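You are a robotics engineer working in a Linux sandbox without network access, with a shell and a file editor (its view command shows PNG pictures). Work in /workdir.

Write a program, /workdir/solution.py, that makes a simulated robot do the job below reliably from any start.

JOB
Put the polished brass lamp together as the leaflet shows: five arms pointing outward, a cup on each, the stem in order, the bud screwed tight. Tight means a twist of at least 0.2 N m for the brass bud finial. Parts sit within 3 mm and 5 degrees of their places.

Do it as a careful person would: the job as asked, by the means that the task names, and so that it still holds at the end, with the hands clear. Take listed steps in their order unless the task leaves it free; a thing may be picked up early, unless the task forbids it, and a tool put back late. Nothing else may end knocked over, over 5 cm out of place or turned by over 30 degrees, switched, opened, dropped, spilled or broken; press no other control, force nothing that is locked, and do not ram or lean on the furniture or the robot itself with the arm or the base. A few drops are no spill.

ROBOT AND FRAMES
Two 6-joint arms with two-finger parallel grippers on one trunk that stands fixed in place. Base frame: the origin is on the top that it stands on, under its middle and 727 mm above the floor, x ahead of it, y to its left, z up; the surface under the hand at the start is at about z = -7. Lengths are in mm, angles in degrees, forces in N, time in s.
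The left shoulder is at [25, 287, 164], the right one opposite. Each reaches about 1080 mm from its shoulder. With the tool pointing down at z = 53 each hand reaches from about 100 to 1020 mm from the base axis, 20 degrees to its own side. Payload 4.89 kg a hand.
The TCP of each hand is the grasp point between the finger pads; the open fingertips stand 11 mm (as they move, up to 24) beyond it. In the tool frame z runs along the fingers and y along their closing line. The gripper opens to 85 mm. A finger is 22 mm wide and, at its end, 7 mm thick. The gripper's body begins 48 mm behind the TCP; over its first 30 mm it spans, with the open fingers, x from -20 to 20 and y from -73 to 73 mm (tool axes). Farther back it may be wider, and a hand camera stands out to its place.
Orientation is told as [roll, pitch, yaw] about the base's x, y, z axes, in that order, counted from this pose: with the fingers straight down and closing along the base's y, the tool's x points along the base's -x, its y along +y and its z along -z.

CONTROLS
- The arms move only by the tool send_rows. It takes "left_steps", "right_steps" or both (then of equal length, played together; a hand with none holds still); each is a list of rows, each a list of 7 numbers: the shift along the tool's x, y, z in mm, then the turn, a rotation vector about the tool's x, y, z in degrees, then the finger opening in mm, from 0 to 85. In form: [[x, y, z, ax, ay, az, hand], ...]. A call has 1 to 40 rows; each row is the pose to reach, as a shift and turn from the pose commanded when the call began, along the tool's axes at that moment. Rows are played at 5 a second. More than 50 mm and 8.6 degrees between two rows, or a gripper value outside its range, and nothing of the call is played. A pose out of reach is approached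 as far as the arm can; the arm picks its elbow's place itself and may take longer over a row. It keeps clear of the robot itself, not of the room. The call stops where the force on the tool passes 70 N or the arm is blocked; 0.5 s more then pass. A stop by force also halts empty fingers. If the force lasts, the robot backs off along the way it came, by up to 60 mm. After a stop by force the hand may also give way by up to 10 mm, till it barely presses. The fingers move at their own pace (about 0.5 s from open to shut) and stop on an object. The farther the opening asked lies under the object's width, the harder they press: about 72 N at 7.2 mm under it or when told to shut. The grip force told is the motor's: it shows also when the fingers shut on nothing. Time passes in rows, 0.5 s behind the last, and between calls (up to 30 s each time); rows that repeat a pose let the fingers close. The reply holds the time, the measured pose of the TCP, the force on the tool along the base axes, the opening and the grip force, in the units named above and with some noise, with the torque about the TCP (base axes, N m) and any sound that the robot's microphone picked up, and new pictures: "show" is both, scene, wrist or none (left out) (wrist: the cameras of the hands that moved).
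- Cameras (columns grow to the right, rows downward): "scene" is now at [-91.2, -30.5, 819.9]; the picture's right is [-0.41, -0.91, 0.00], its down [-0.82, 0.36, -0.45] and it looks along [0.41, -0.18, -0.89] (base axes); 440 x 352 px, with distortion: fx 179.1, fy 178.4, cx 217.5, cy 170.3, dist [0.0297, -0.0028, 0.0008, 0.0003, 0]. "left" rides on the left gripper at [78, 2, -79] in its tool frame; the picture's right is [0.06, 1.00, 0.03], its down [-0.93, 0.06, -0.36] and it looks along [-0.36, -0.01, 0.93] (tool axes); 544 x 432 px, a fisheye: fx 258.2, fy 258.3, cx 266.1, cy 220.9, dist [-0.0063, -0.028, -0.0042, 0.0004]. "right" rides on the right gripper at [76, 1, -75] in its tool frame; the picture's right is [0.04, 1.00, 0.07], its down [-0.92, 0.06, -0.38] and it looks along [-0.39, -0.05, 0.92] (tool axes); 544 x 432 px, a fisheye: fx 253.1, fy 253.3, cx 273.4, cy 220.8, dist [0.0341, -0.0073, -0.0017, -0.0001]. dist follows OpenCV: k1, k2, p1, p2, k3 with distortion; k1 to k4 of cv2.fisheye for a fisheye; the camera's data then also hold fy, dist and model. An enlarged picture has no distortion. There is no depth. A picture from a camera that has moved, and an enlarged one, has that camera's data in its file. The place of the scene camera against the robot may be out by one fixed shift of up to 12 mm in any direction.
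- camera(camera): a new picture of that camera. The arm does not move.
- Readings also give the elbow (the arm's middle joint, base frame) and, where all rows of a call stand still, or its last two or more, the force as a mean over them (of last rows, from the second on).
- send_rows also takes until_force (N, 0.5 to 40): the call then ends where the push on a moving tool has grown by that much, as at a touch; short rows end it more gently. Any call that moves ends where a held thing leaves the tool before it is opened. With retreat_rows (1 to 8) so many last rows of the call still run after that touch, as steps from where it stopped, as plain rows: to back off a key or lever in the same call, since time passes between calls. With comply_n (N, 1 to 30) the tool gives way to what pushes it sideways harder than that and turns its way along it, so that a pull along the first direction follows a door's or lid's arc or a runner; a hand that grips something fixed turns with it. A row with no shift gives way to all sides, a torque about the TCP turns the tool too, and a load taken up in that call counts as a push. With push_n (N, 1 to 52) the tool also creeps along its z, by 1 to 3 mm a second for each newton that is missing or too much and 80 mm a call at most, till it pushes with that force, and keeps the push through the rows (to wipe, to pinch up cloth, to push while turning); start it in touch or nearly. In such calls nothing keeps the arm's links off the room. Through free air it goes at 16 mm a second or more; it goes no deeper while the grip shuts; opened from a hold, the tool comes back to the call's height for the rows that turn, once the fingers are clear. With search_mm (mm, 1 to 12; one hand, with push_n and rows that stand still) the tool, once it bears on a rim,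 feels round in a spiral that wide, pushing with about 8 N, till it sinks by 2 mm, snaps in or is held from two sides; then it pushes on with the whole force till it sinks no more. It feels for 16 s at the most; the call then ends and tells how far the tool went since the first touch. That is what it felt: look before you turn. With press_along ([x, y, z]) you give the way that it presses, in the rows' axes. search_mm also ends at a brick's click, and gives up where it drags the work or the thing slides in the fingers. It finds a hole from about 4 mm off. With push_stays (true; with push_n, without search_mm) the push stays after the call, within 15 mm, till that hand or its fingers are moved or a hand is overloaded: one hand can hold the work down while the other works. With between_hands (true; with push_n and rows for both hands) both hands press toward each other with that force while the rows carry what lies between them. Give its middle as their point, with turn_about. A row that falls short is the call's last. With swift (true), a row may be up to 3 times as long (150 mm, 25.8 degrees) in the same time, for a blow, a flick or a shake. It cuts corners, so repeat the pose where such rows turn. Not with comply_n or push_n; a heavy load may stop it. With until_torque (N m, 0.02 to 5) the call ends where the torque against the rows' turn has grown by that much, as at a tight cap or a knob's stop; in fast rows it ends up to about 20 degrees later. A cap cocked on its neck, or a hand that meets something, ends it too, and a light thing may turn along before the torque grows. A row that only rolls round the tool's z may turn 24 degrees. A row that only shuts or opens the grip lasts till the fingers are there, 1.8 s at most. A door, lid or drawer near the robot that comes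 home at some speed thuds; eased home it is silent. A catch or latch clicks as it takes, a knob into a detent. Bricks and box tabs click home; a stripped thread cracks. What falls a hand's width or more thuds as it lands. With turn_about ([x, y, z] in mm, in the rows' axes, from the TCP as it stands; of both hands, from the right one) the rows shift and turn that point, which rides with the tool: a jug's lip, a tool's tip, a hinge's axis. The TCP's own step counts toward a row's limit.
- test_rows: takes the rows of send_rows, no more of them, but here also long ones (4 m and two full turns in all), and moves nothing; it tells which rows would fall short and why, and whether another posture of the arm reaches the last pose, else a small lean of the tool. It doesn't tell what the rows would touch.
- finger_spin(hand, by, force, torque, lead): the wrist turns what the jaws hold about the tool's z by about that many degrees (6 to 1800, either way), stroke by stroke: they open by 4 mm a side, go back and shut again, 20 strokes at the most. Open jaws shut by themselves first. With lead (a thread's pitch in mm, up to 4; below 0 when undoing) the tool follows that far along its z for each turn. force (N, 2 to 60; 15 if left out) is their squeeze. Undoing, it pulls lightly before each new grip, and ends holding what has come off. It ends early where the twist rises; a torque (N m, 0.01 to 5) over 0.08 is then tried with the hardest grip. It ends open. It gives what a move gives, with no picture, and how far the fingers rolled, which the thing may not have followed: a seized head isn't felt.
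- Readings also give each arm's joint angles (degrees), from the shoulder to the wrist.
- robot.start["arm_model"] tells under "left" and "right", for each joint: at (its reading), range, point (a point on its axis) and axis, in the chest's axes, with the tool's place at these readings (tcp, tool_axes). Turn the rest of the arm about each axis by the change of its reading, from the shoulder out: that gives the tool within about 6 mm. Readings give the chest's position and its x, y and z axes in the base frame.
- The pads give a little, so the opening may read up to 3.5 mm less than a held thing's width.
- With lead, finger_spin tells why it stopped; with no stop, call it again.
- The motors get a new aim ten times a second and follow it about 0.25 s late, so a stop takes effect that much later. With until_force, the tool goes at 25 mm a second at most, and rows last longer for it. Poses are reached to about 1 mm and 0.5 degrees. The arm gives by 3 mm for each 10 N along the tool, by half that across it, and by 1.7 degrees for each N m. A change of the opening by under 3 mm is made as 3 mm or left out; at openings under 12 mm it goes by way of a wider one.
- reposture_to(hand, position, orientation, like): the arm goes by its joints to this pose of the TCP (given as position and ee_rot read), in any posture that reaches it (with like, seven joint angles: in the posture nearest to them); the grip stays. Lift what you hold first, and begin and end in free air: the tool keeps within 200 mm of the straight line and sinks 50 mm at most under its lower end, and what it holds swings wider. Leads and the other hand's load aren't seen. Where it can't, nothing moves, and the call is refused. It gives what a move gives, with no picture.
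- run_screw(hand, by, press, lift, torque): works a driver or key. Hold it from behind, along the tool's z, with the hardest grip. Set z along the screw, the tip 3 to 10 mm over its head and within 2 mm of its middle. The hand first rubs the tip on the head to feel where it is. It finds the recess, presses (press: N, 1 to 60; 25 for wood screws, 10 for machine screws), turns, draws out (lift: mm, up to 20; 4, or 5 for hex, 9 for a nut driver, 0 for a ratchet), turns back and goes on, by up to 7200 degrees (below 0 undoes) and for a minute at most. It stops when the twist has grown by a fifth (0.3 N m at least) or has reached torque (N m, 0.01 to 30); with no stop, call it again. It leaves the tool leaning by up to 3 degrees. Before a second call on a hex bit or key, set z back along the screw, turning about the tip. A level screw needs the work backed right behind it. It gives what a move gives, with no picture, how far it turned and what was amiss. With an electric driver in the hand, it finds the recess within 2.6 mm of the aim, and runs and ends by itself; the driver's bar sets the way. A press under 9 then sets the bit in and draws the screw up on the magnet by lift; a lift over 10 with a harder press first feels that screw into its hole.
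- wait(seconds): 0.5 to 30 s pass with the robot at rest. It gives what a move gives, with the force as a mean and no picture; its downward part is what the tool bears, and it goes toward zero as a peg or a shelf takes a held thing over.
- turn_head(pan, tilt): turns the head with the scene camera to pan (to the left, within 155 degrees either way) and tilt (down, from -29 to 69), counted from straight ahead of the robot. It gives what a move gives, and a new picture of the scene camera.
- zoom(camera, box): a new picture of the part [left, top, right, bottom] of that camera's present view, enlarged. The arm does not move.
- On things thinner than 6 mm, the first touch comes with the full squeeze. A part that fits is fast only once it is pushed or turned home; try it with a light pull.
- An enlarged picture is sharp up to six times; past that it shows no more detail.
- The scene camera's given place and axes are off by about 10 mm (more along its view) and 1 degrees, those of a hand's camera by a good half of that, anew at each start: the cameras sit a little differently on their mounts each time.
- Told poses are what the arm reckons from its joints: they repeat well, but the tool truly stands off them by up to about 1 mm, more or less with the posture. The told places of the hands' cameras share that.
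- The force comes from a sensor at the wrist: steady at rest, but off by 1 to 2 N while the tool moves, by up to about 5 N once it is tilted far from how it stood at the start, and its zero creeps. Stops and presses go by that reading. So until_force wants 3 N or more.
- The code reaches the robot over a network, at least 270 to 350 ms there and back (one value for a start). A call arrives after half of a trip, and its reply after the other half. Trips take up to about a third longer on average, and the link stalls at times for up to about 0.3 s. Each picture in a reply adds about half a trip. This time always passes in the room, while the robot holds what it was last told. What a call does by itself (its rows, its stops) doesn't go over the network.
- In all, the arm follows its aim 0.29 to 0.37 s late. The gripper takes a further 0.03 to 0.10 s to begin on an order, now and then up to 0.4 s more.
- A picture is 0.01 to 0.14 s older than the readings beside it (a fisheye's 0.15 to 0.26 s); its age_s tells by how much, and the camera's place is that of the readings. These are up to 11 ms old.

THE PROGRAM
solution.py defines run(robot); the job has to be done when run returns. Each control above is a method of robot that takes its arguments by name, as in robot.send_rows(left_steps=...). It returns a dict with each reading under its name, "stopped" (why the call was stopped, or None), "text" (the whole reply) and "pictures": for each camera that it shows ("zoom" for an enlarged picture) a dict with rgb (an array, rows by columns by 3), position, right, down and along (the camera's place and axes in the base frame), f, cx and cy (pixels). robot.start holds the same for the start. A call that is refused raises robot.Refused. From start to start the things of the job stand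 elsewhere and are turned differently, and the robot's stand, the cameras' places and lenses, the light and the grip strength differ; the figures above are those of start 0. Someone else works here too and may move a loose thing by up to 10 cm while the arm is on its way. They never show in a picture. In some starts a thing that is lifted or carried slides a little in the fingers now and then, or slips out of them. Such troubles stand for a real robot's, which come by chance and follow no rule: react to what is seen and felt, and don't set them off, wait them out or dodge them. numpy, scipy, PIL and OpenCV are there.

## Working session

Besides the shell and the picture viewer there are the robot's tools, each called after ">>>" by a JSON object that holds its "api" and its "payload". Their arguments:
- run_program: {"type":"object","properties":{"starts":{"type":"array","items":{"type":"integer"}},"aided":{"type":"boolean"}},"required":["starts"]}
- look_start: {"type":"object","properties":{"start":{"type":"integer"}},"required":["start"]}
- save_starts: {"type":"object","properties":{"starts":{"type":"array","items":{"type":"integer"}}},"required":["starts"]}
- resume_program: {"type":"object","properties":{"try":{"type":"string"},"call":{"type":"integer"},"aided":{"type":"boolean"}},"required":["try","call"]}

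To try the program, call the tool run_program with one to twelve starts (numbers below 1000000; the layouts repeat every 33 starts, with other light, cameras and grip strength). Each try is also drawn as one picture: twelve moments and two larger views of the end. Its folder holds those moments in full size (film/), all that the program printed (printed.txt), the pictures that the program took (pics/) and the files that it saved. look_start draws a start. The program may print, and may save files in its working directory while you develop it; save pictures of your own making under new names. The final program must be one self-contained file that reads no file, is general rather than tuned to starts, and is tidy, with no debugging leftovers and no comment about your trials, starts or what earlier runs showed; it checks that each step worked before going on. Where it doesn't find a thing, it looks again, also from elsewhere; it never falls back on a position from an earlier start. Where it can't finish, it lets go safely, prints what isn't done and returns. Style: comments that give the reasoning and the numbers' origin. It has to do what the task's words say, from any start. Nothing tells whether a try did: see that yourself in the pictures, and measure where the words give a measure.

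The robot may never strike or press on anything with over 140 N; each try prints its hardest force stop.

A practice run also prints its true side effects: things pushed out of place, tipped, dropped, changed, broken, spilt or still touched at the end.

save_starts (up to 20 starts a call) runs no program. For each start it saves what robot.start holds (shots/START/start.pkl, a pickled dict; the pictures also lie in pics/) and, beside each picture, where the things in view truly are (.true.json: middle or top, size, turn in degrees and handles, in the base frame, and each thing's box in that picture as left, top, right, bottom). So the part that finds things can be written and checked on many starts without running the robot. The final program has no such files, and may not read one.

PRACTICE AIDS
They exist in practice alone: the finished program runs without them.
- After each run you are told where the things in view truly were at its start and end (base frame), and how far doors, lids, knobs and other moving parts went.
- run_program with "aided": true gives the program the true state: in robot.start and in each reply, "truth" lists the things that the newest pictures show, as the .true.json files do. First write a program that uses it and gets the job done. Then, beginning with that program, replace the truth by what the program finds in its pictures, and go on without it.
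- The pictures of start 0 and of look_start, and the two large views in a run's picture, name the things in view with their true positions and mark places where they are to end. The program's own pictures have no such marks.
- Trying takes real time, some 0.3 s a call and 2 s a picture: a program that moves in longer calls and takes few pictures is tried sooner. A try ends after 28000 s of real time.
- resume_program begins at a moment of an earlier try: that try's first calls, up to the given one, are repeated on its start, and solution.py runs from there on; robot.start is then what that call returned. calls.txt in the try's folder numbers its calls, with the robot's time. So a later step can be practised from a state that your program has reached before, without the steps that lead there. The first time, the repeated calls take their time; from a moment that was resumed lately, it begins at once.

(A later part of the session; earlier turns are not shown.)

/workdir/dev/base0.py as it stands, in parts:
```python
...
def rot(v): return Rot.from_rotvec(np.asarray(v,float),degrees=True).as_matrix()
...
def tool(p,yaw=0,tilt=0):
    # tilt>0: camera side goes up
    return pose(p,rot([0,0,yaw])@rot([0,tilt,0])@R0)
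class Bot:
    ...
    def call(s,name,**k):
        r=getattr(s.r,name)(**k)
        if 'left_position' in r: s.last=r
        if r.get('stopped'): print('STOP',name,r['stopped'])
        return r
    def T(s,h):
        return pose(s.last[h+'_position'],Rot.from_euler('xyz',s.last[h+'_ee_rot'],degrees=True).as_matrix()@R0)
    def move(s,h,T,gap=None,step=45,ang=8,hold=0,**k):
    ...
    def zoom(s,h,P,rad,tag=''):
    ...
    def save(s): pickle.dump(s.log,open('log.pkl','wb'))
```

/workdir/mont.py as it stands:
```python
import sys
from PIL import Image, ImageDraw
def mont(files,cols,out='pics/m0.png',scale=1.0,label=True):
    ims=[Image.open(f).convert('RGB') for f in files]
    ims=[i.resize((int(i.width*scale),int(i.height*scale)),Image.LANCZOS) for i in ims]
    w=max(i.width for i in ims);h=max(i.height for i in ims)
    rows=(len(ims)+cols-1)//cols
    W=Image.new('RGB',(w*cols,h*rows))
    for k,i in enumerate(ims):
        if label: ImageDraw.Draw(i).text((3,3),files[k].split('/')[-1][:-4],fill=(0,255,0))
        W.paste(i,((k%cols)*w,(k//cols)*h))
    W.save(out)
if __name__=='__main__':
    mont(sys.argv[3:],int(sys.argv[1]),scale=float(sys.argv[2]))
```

```bash
cd /workdir; cut -c1-170 runs/006_start2/printed.txt | head -32;  F=($(ls runs/006_start2/pics/*.png | grep -v 000_)); python3 mont.py 5 0.7 ${F[@]}
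```

```text
column down 8.9 [317.3, -258.8, 76.4] [0.3, 0.2, 89.8] F [0.3, 0.1, 0.2] M [-0.02, 0.03, 0.0] gap 55.2 0.0 q [6.1, -17.5, 0.0, 147.2, 129.4, 90.2, -83.8]
column grip 10.7 [317.2, -258.9, 76.6] [0.2, 0.1, 90.1] F [0.2, 0.5, 0.1] M [-0.08, 0.0, 0.0] gap 30.0 93.5 q [5.9, -17.6, 0.0, 147.3, 129.4, 90.1, -84.2]
column up 15.0 [315.8, -259.6, 384.6] [-0.3, 0.0, 90.1] F [0.3, 0.1, -2.5] M [-0.02, 0.04, -0.01] gap 30.0 93.1 q [5.8, -29.8, 0.0, 106.0, 76.5, 90.1, -84.3]
STOP send_rows stopped in row 3 (right hand): the arm was blocked (forearm on something outside); the commanded pose is now the measured one
column back 32.5 [316.6, -258.9, 77.5] [-0.1, -0.2, 89.8] F [-0.1, -0.3, -2.1] M [0.04, -0.02, 0.02] gap 30.0 93.5 q [5.7, -18.1, 0.0, 147.5, 129.4, 89.8, -84.1]
bowl down 41.9 [420.5, -349.8, 56.7] [-0.1, -0.2, 89.9] F [0.1, -0.1, 0.1] M [0.01, 0.02, 0.0] gap 45.2 0.5 q [-10.6, -3.1, 0.0, 140.7, 137.7, 89.7, -100.5]
bowl grip 43.7 [420.4, -349.8, 56.7] [0.0, -0.3, 90.0] F [0.0, 0.0, -0.1] M [-0.04, 0.0, 0.01] gap 19.6 94.8 q [-10.6, -3.0, 0.0, 140.7, 137.6, 89.8, -100.6]
bowl up 47.9 [419.9, -348.1, 385.6] [0.0, 0.3, 90.0] F [0.1, 0.0, -2.1] M [-0.01, 0.0, -0.03] gap 19.6 94.0 q [-9.9, -19.9, 0.0, 100.5, 80.6, 90.3, -99.9]
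STOP send_rows stopped in row 3 (right hand): the arm was blocked (forearm on something outside); the commanded pose is now the measured one
bowl back 63.6 [420.3, -350.8, 56.9] [-0.1, 0.0, 90.0] F [-0.4, 0.0, -0.6] M [-0.02, -0.03, 0.01] gap 19.6 95.0 q [-10.6, -3.1, 0.0, 140.7, 137.7, 90.0, -100.6]
collar down 77.3 [196.7, 1.4, 38.9] [0.2, -0.1, 90.0] F [-0.2, -0.1, 0.1] M [0.01, -0.03, 0.0] gap 54.8 0.1 q [54.3, 9.8, 0.0, 130.6, 140.3, 89.8, -35.7]
collar grip 79.1 [196.6, 1.4, 38.9] [0.2, -0.1, 90.0] F [-0.6, -0.8, 0.9] M [0.01, -0.04, 0.0] gap 31.6 94.7 q [54.3, 9.7, 0.0, 130.6, 140.3, 89.8, -35.7]
collar up 83.8 [197.3, 1.9, 384.9] [0.0, 0.1, 90.0] F [-0.2, 0.0, -0.9] M [0.0, -0.03, -0.02] gap 31.6 94.6 q [54.4, -9.0, 0.0, 92.6, 83.5, 90.1, -35.5]
STOP send_rows stopped in row 3 (right hand): the arm was blocked (forearm on something outside); the commanded pose is now the measured one
collar back 103.7 [196.8, 1.1, 39.8] [0.1, -0.2, 90.0] F [-0.8, 0.3, -0.6] M [-0.06, -0.13, 0.0] gap 31.6 94.5 q [54.3, 9.6, 0.0, 130.7, 140.4, 89.8, -35.7]
ball down 114.2 [205.8, 98.6, 39.7] [0.0, -0.4, 90.0] F [0.1, 0.3, 0.5] M [-0.04, -0.01, 0.01] gap 55.2 0.1 q [59.8, 20.3, 0.0, 115.6, 136.3, 89.8, -30.2]
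ball grip 116.6 [205.7, 98.3, 39.7] [0.0, -0.4, 90.0] F [0.1, 0.1, 0.3] M [-0.03, 0.0, 0.01] gap 38.0 92.9 q [59.8, 20.2, 0.0, 115.7, 136.3, 89.8, -30.2]
ball up 121.0 [206.4, 97.9, 385.1] [0.0, 0.1, 90.0] F [-0.6, 0.2, -2.0] M [-0.04, -0.1, -0.02] gap 38.0 93.1 q [59.8, 4.3, 0.0, 79.9, 84.1, 90.1, -30.1]
STOP send_rows stopped in row 3 (right hand): the arm was blocked (forearm on something outside); the commanded pose is now the measured one
ball back 140.5 [206.2, 97.7, 40.2] [0.0, 0.2, 90.0] F [-0.5, -0.2, -1.3] M [0.01, -0.09, 0.0] gap 38.0 93.2 q [59.9, 20.3, 0.0, 115.2, 135.4, 90.1, -30.1]
bell down 152.3 [356.8, 141.8, 57.3] [0.2, -0.4, 19.8] F [-0.2, -0.3, 0.0] M [0.02, -0.06, -0.01] gap 50.0 0.0 q [50.0, 29.2, 0.0, 98.0, 127.6, 90.0, 30.2]
bell grip 154.1 [355.4, 140.2, 58.1] [-0.1, -0.2, 19.8] F [-0.3, -3.0, 16.6] M [-0.06, 0.07, -0.04] gap 0.0 84.3 q [50.0, 29.0, 0.0, 98.0, 127.1, 90.2, 30.2]
STOP send_rows stopped in row 3 (right hand): the held thing left the tool; the commanded pose is now the measured one
bell up 157.9 [354.5, 140.0, 385.1] [0.1, 0.3, 19.8] F [0.1, 0.0, -0.7] M [-0.01, 0.0, -0.02] gap 0.0 75.5 q [50.0, 18.1, 0.0, 63.2, 81.1, 89.8, 30.2]
STOP send_rows stopped in row 3 (right hand): the arm was blocked (forearm on something outside); the commanded pose is now the measured one
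STOP send_rows stopped in row 3 (right hand): the force on the tool changed by as much as was asked; the commanded pose now lies on the row's line, as far along as the to
bell back 178.3 [355.0, 140.0, 58.2] [0.1, 0.0, 19.9] F [0.0, -0.5, 0.8] M [0.03, -0.04, -0.01] gap 0.0 84.7 q [50.0, 28.9, 0.0, 98.1, 127.0, 89.9, 30.1]
cup down 189.9 [284.2, 305.6, 97.0] [0.4, -0.4, 89.8] F [-0.2, -0.1, 0.3] M [0.01, -0.04, 0.03] gap 55.2 0.5 q [62.5, 41.5, 0.0, 70.0, 111.7, 89.5, -27.3]
cup grip 191.7 [284.2, 305.6, 96.9] [0.4, -0.4, 89.8] F [0.2, -0.5, 0.3] M [0.07, 0.01, 0.02] gap 0.0 75.5 q [62.5, 41.5, 0.0, 70.0, 111.7, 89.5, -27.3]
cup up 195.5 [284.6, 303.9, 384.7] [-0.1, -0.1, 89.7] F [-0.3, 0.0, -0.7] M [-0.04, -0.05, 0.0] gap 0.0 75.9 q [62.6, 41.3, 0.0, 27.2, 68.6, 90.1, -27.1]
STOP send_rows stopped in row 3 (right hand): the arm was blocked (forearm on something outside); the commanded pose is now the measured one
cup back 216.2 [284.9, 303.7, 50.3] [0.1, -0.3, 89.7] F [0.0, 0.2, 0.0] M [-0.05, -0.02, -0.01] gap 0.0 74.8 q [62.5, 44.1, 0.0, 72.8, 117.1, 89.8, -27.2]
```

View /workdir/pics/m0.png

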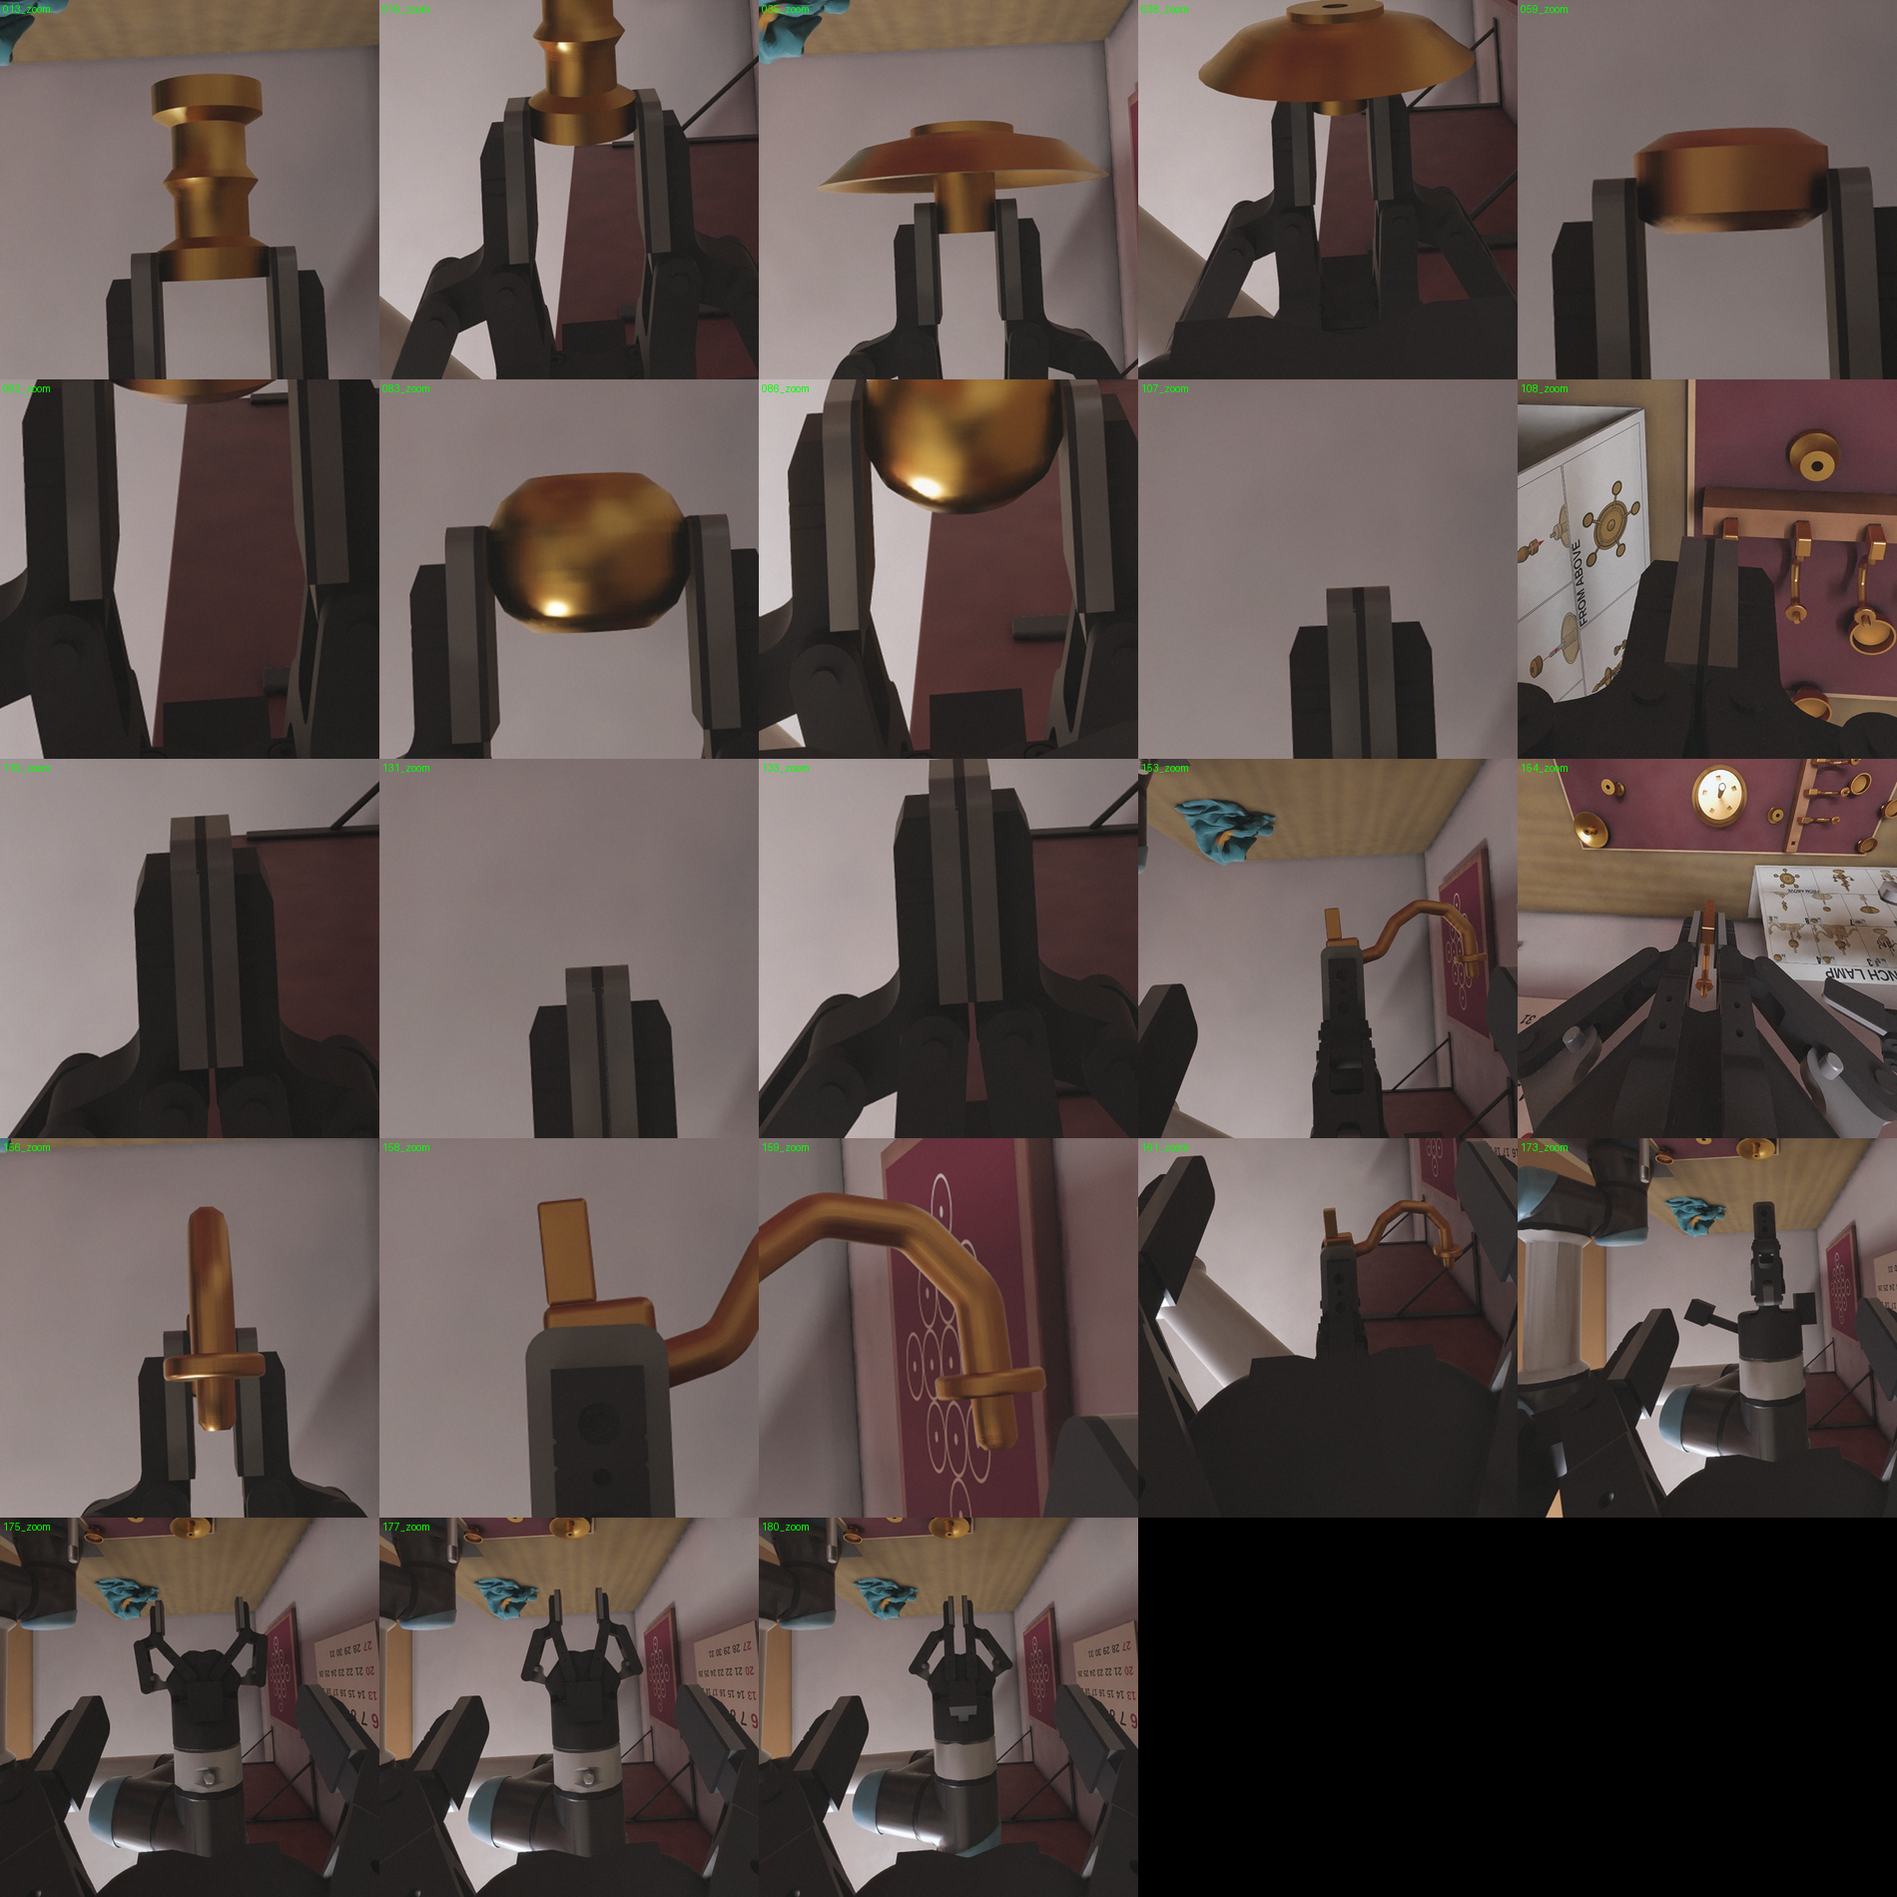

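```bash
cd /workdir; cat > dev/e3.py <<'E'
def run(robot):
    b=Bot(robot);t=time.time()
    arms=[x for x in robot.start['truth'] if 'arm' in x['name']]
    c=np.mean([a['centre'] for a in arms],0);yaw=np.mean([a['yaw'] for a in arms])-90
    L=c+rot([0,0,yaw])@[230,50,80]
    def head(p,tl):
        r=b.call('turn_head',pan=p,tilt=tl);b.st=r
        b.log.append(dict(tag='head',hand='scene',pic=r['pictures']['scene'],truth=robot.start['truth'],TL=b.T('left'),TR=b.T('right')))
    b.move('left',tool([60+250,420+330,420],60,0))
    b.move('right',tool([60+250,-420-330,420],-60,0))
    head(float(np.degrees(np.arctan2(L[1],L[0]+100))),48)
    b.zoom('scene',L,190,'leaflet')
    head(0,10);head(60,25);head(-60,25)
    b.save();print(time.time()-t)
E
cat dev/base0.py dev/e3.py > solution.py
```

```text
(no output)
```

>>> {"api": "run_program", "payload": {"starts": [0,6,11,22,40,59], "aided": true}}

```text
start 0: the program ran to its end; ended at 17 s after 7 calls; force stops 0; side effects: none; picture: runs/007_start0/film.png
truly, at the start (base frame, mm): branch lamp foot middle [312.0, -113.0, 135.0], turned -118.0 degrees; brass lamp arm middle [189.0, 70.0, 39.0], turned 90.0 degrees; brass lamp arm middle [245.0, 69.0, 39.0], turned 90.0 degrees; brass lamp arm middle [301.0, 69.0, 39.0], turned 90.0 degrees; brass lamp arm middle [357.0, 69.0, 39.0], turned 90.0 degrees; brass lamp arm middle [413.0, 68.0, 39.0], turned 90.0 degrees; small oil cup middle [47.0, 184.0, 6.0], turned -101.0 degrees; small oil cup middle [270.0, 239.0, 15.0], turned -53.0 degrees; small oil cup middle [293.0, 173.0, 15.0], turned -161.0 degrees; small oil cup middle [392.0, 243.0, 15.0], turned -122.0 degrees; small oil cup middle [393.0, 182.0, 15.0], turned -177.0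 degrees; brass bell piece middle [164.0, -576.0, 13.0], turned 83.0 degrees; brass ball piece middle [499.0, -265.0, 7.0], turned 95.0 degrees; brass column middle [226.0, -324.0, 28.0], turned -26.0 degrees; large oil bowl middle [364.0, -490.0, 19.0], turned 18.0 degrees; brass collar middle [251.0, -240.0, 10.0], turned 11.0 degrees
truly, at the end (base frame, mm): branch lamp foot middle [312.0, -113.0, 135.0], turned -118.0 degrees; brass lamp arm middle [189.0, 70.0, 39.0], turned 90.0 degrees; brass lamp arm middle [245.0, 69.0, 39.0], turned 90.0 degrees; brass lamp arm middle [301.0, 69.0, 39.0], turned 90.0 degrees; brass lamp arm middle [357.0, 69.0, 39.0], turned 90.0 degrees; brass lamp arm middle [413.0, 68.0, 39.0], turned 90.0 degrees; small oil cup middle [270.0, 239.0, 15.0], turned -53.0 degrees; small oil cup middle [293.0, 173.0, 15.0], turned -161.0 degrees; small oil cup middle [392.0, 243.0, 15.0], turned -122.0 degrees; small oil cup middle [393.0, 182.0, 15.0], turned -177.0 degrees; brass bell piece middle [164.0, -576.0, 13.0], turned 83.0 degrees; brass ball piece middle [499.0, -265.0, 7.0], turned 95.0 degrees; brass column middle [226.0, -324.0, 28.0], turned -26.0 degrees; large oil bowl middle [364.0, -490.0, 19.0], turned 18.0 degrees; brass bud finial middle [196.0, -189.0, 16.0], turned -178.0 degrees
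STOP send_rows stopped in row 13 (left hand): the arm was blocked (forearm on something outside); the commanded pose is now the measured one
12.236262798309326

start 6: the program ran to its end; ended at 18 s after 7 calls; force stops 0; side effects: none; picture: runs/007_start6/film.png
truly, at the start (base frame, mm): branch lamp foot middle [263.0, 510.0, 135.0], turned 79.0 degrees; brass lamp arm middle [311.0, 766.0, 39.0], turned 76.0 degrees; brass lamp arm middle [365.0, 752.0, 39.0], turned 76.0 degrees; brass lamp arm middle [419.0, 738.0, 39.0], turned 76.0 degrees; brass lamp arm middle [473.0, 725.0, 39.0], turned 76.0 degrees; brass lamp arm middle [528.0, 711.0, 39.0], turned 76.0 degrees; small oil cup middle [170.0, 883.0, 6.0], turned 113.0 degrees; small oil cup middle [412.0, 879.0, 15.0], turned -2.0 degrees; small oil cup middle [173.0, 275.0, 15.0], turned -76.0 degrees; small oil cup middle [500.0, 921.0, 8.0], turned 144.0 degrees; small oil cup middle [568.0, 839.0, 15.0], turned -72.0 degrees; brass bell piece middle [271.0, 675.0, 15.0], turned -129.0 degrees; brass ball piece middle [549.0, 555.0, 7.0], turned 60.0 degrees; brass column middle [244.0, 138.0, 28.0], turned -130.0 degrees; large oil bowl middle [357.0, 173.0, 19.0], turned -1.0 degrees; brass collar middle [262.0, 168.0, 10.0], turned 150.0 degrees
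truly, at the end (base frame, mm): branch lamp foot middle [263.0, 510.0, 135.0], turned 79.0 degrees; brass lamp arm middle [311.0, 766.0, 39.0], turned 76.0 degrees; brass lamp arm middle [365.0, 752.0, 39.0], turned 76.0 degrees; brass lamp arm middle [419.0, 738.0, 39.0], turned 76.0 degrees; brass lamp arm middle [473.0, 725.0, 39.0], turned 76.0 degrees; brass lamp arm middle [528.0, 711.0, 39.0], turned 76.0 degrees; small oil cup middle [170.0, 883.0, 6.0], turned 113.0 degrees; small oil cup middle [412.0, 879.0, 15.0], turned -2.0 degrees; small oil cup middle [500.0, 921.0, 8.0], turned 144.0 degrees; small oil cup middle [568.0, 839.0, 15.0], turned -72.0 degrees; brass bell piece middle [271.0, 675.0, 15.0], turned -129.0 degrees; brass ball piece middle [549.0, 555.0, 7.0], turned 60.0 degrees; large oil bowl middle [357.0, 173.0, 19.0], turned -1.0 degrees; brass bud finial middle [229.0, 340.0, 16.0], turned -38.0 degrees
STOP send_rows stopped in row 18 (right hand): the arm was blocked (forearm on something outside); the commanded pose is now the measured one
12.256941556930542

start 11: the program ran to its end; ended at 15 s after 7 calls; force stops 1, the hardest at 79 N; side effects: none; picture: runs/007_start11/film.png
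truly, at the start (base frame, mm): branch lamp foot middle [483.0, 484.0, 140.0], turned -130.0 degrees; brass lamp arm middle [456.0, 658.0, 44.0], turned 60.0 degrees; brass lamp arm middle [504.0, 630.0, 44.0], turned 60.0 degrees; brass lamp arm middle [552.0, 602.0, 44.0], turned 60.0 degrees; brass lamp arm middle [601.0, 574.0, 44.0], turned 60.0 degrees; brass lamp arm middle [649.0, 546.0, 44.0], turned 60.0 degrees; small oil cup middle [341.0, 827.0, 10.0], turned -40.0 degrees; small oil cup middle [592.0, 753.0, 19.0], turned 33.0 degrees; small oil cup middle [730.0, 673.0, 19.0], turned 157.0 degrees; small oil cup middle [239.0, 239.0, 19.0], turned 141.0 degrees; small oil cup middle [579.0, 698.0, 19.0], turned 5.0 degrees; brass bell piece middle [390.0, 592.0, 19.0], turned 82.0 degrees; brass ball piece middle [590.0, 440.0, 20.0], turned -85.0 degrees; brass column middle [327.0, 154.0, 32.0], turned -61.0 degrees; large oil bowl middle [416.0, 95.0, 23.0], turned 172.0 degrees; brass collar middle [285.0, 415.0, 14.0], turned 167.0 degrees
truly, at the end (base frame, mm): branch lamp foot middle [483.0, 484.0, 140.0], turned -130.0 degrees; brass lamp arm middle [456.0, 658.0, 44.0], turned 60.0 degrees; brass lamp arm middle [504.0, 630.0, 44.0], turned 60.0 degrees; brass lamp arm middle [552.0, 602.0, 44.0], turned 60.0 degrees; brass lamp arm middle [601.0, 574.0, 44.0], turned 60.0 degrees; brass lamp arm middle [649.0, 546.0, 44.0], turned 60.0 degrees; small oil cup middle [341.0, 827.0, 10.0], turned -40.0 degrees; small oil cup middle [592.0, 753.0, 19.0], turned 33.0 degrees; small oil cup middle [730.0, 673.0, 19.0], turned 157.0 degrees; small oil cup middle [239.0, 239.0, 19.0], turned 141.0 degrees; small oil cup middle [579.0,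 698.0, 19.0], turned 5.0 degrees; brass bell piece middle [390.0, 592.0, 19.0], turned 82.0 degrees; brass ball piece middle [590.0, 440.0, 20.0], turned -85.0 degrees; brass column middle [327.0, 154.0, 32.0], turned -61.0 degrees; large oil bowl middle [416.0, 95.0, 23.0], turned 172.0 degrees; brass collar middle [285.0, 415.0, 14.0], turned 167.0 degrees
STOP send_rows stopped in row 11 (right hand): the force on the tool passed its limit at 79 N (the readings are from after the stop); the commanded pose is now the measured one
10.590789079666138

start 22: the program ran to its end; ended at 17 s after 7 calls; force stops 1, the hardest at 102 N; side effects: none; picture: runs/007_start22/film.png
truly, at the start (base frame, mm): branch lamp foot middle [247.0, -57.0, 134.0], turned -70.0 degrees; brass lamp arm middle [108.0, 121.0, 38.0], turned 102.0 degrees; brass lamp arm middle [163.0, 132.0, 38.0], turned 102.0 degrees; brass lamp arm middle [218.0, 144.0, 38.0], turned 102.0 degrees; brass lamp arm middle [273.0, 155.0, 38.0], turned 102.0 degrees; brass lamp arm middle [327.0, 167.0, 38.0], turned 102.0 degrees; small oil cup middle [73.0, 226.0, 14.0], turned -63.0 degrees; small oil cup middle [47.0, 80.0, 7.0], turned 93.0 degrees; small oil cup middle [108.0, 2.0, 14.0], turned -103.0 degrees; small oil cup middle [434.0, -190.0, 14.0], turned -11.0 degrees; small oil cup middle [184.0, 250.0, 14.0], turned 46.0 degrees; brass bell piece middle [188.0, -341.0, 14.0], turned -104.0 degrees; brass ball piece middle [287.0, 323.0, 15.0], turned -53.0 degrees; brass column middle [215.0, -230.0, 27.0], turned -14.0 degrees; large oil bowl middle [467.0, -331.0, 18.0], turned 101.0 degrees; brass collar middle [390.0, -444.0, 9.0], turned 5.0 degrees
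truly, at the end (base frame, mm): branch lamp foot middle [247.0, -57.0, 134.0], turned -70.0 degrees; brass lamp arm middle [218.0, 144.0, 38.0], turned 102.0 degrees; brass lamp arm middle [273.0, 155.0, 38.0], turned 102.0 degrees; brass lamp arm middle [327.0, 167.0, 38.0], turned 102.0 degrees; small oil cup middle [434.0, -190.0, 14.0], turned -11.0 degrees; small oil cup middle [184.0, 250.0, 14.0], turned 46.0 degrees; brass bell piece middle [188.0, -341.0, 14.0], turned -104.0 degrees; brass ball piece middle [287.0, 323.0, 15.0], turned -53.0 degrees; brass column middle [215.0, -230.0, 27.0], turned -14.0 degrees; large oil bowl middle [467.0, -331.0, 18.0], turned 101.0 degrees; brass collar middle [390.0, -444.0, 9.0], turned 5.0 degrees; brass bud finial middle [180.0, -176.0, 15.0], turned -15.0 degrees; small teal t-shirt middle [240.0, -863.0, 26.0], its own corners (two of the hem, then the upper outer ends) [[166.0, -874.0, -7.0], [229.0, -857.0, -7.0], [310.0, -939.0, -7.0], [166.0, -791.0, -7.0]], the middle of its top edge [332.0, -864.0, -7.0], 21% lying open
STOP send_rows stopped in row 14 (left hand): the force on the tool passed its limit at 102 N (the readings are from after the stop); the commanded pose is now the measured one
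12.477149486541748

start 40: the program ran to its end; ended at 16 s after 7 calls; force stops 1, the hardest at 100 N; side effects: none; picture: runs/007_start40/film.png
truly, at the start (base frame, mm): branch lamp foot middle [244.0, -145.0, 138.0], turned 71.0 degrees; brass lamp arm middle [252.0, 110.0, 43.0], turned 84.0 degrees; brass lamp arm middle [307.0, 104.0, 43.0], turned 84.0 degrees; brass lamp arm middle [363.0, 98.0, 43.0], turned 84.0 degrees; brass lamp arm middle [419.0, 92.0, 43.0], turned 84.0 degrees; brass lamp arm middle [474.0, 86.0, 43.0], turned 84.0 degrees; small oil cup middle [96.0, 174.0, 9.0], turned -57.0 degrees; small oil cup middle [472.0, 169.0, 18.0], turned 138.0 degrees; small oil cup middle [417.0, -169.0, 18.0], turned -10.0 degrees; small oil cup middle [357.0, 10.0, 18.0], turned 141.0 degrees; small oil cup middle [183.0, -356.0, 18.0], turned 35.0 degrees; brass bell piece middle [388.0, 201.0, 18.0], turned 66.0 degrees; brass ball piece middle [415.0, 251.0, 19.0], turned 5.0 degrees; brass column middle [277.0, -290.0, 31.0], turned 70.0 degrees; large oil bowl middle [360.0, -472.0, 22.0], turned 55.0 degrees; brass collar middle [188.0, -281.0, 13.0], turned -147.0 degrees
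truly, at the end (base frame, mm): branch lamp foot middle [244.0, -145.0, 138.0], turned 71.0 degrees; brass lamp arm middle [252.0, 110.0, 43.0], turned 84.0 degrees; brass lamp arm middle [307.0, 104.0, 43.0], turned 84.0 degrees; brass lamp arm middle [363.0, 98.0, 43.0], turned 84.0 degrees; brass lamp arm middle [419.0, 92.0, 43.0], turned 84.0 degrees; brass lamp arm middle [474.0, 86.0, 43.0], turned 84.0 degrees; small oil cup middle [472.0, 169.0, 18.0], turned 138.0 degrees; small oil cup middle [417.0, -169.0, 18.0], turned -10.0 degrees; small oil cup middle [357.0, 10.0, 18.0], turned 141.0 degrees; small oil cup middle [183.0, -356.0, 18.0], turned 35.0 degrees; brass bell piece middle [388.0, 201.0, 18.0], turned 66.0 degrees; brass ball piece middle [415.0, 251.0, 19.0], turned 5.0 degrees; brass column middle [277.0, -290.0, 31.0], turned 70.0 degrees; large oil bowl middle [360.0, -472.0, 22.0], turned 55.0 degrees; brass bud finial middle [239.0, -428.0, 20.0], turned 32.0 degrees
STOP send_rows stopped in row 12 (left hand): the force on the tool passed its limit at 100 N (the readings are from after the stop); the commanded pose is now the measured one
12.085542917251587

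start 59: the program ran to its end; ended at 17 s after 7 calls; force stops 0; side effects: none; picture: runs/007_start59/film.png
truly, at the start (base frame, mm): branch lamp foot middle [296.0, -141.0, 134.0], turned -131.0 degrees; brass lamp arm middle [164.0, 103.0, 38.0], turned 104.0 degrees; brass lamp arm middle [218.0, 117.0, 38.0], turned 104.0 degrees; brass lamp arm middle [272.0, 131.0, 38.0], turned 104.0 degrees; brass lamp arm middle [326.0, 145.0, 38.0], turned 104.0 degrees; brass lamp arm middle [380.0, 159.0, 38.0], turned 104.0 degrees; small oil cup middle [34.0, 200.0, 4.0], turned -82.0 degrees; small oil cup middle [236.0, 27.0, 13.0], turned 165.0 degrees; small oil cup middle [173.0, 3.0, 13.0], turned -74.0 degrees; small oil cup middle [167.0, 321.0, 7.0], turned -165.0 degrees; small oil cup middle [367.0, 273.0, 13.0], turned 20.0 degrees; brass bell piece middle [211.0, -395.0, 4.0], turned -23.0 degrees; brass ball piece middle [547.0, -94.0, 5.0], turned 169.0 degrees; brass column middle [384.0, -432.0, 26.0], turned 167.0 degrees; large oil bowl middle [522.0, -314.0, 17.0], turned -1.0 degrees; brass collar middle [391.0, -365.0, 8.0], turned 168.0 degrees
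truly, at the end (base frame, mm): branch lamp foot middle [296.0, -141.0, 134.0], turned -131.0 degrees; brass lamp arm middle [218.0, 117.0, 38.0], turned 104.0 degrees; brass lamp arm middle [272.0, 131.0, 38.0], turned 104.0 degrees; brass lamp arm middle [326.0, 145.0, 38.0], turned 104.0 degrees; brass lamp arm middle [380.0, 159.0, 38.0], turned 104.0 degrees; small oil cup middle [236.0, 27.0, 13.0], turned 165.0 degrees; small oil cup middle [173.0, 3.0, 13.0], turned -74.0 degrees; small oil cup middle [367.0, 273.0, 13.0], turned 20.0 degrees; brass bell piece middle [211.0, -395.0, 4.0], turned -23.0 degrees; brass ball piece middle [547.0, -94.0, 5.0], turned 169.0 degrees; brass column middle [384.0, -432.0, 26.0], turned 167.0 degrees; large oil bowl middle [522.0, -314.0, 17.0], turned -1.0 degrees; brass collar middle [391.0, -365.0, 8.0], turned 168.0 degrees; brass bud finial middle [224.0, -288.0, 14.0], turned -82.0 degrees; small teal t-shirt middle [341.0, -873.0, 26.0], its own corners (two of the hem, then the upper outer ends) [[268.0, -888.0, -7.0], [330.0, -868.0, -7.0], [415.0, -946.0, -8.0], [265.0, -805.0, -8.0]], the middle of its top edge [434.0, -870.0, -7.0], 21% lying open
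STOP send_rows stopped in row 15 (left hand): the arm was blocked (forearm on something outside); the commanded pose is now the measured one
11.890506267547607
```

```bash
cd /workdir; ls runs; python3 mont.py 3 1.3 $(for d in $(ls -d runs/* | tail -6); do ls $d/pics/*zoom.png; done); cp pics/m0.png pics/m1.png; python3 mont.py 4 1 $(for d in $(ls -d runs/* | tail -6 | head -5); do ls $d/pics/*scene.png | grep -v 000_; done)
```

```text
004_start1
005_start1
006_start2
007_start0
007_start11
007_start22
007_start40
007_start59
007_start6
```

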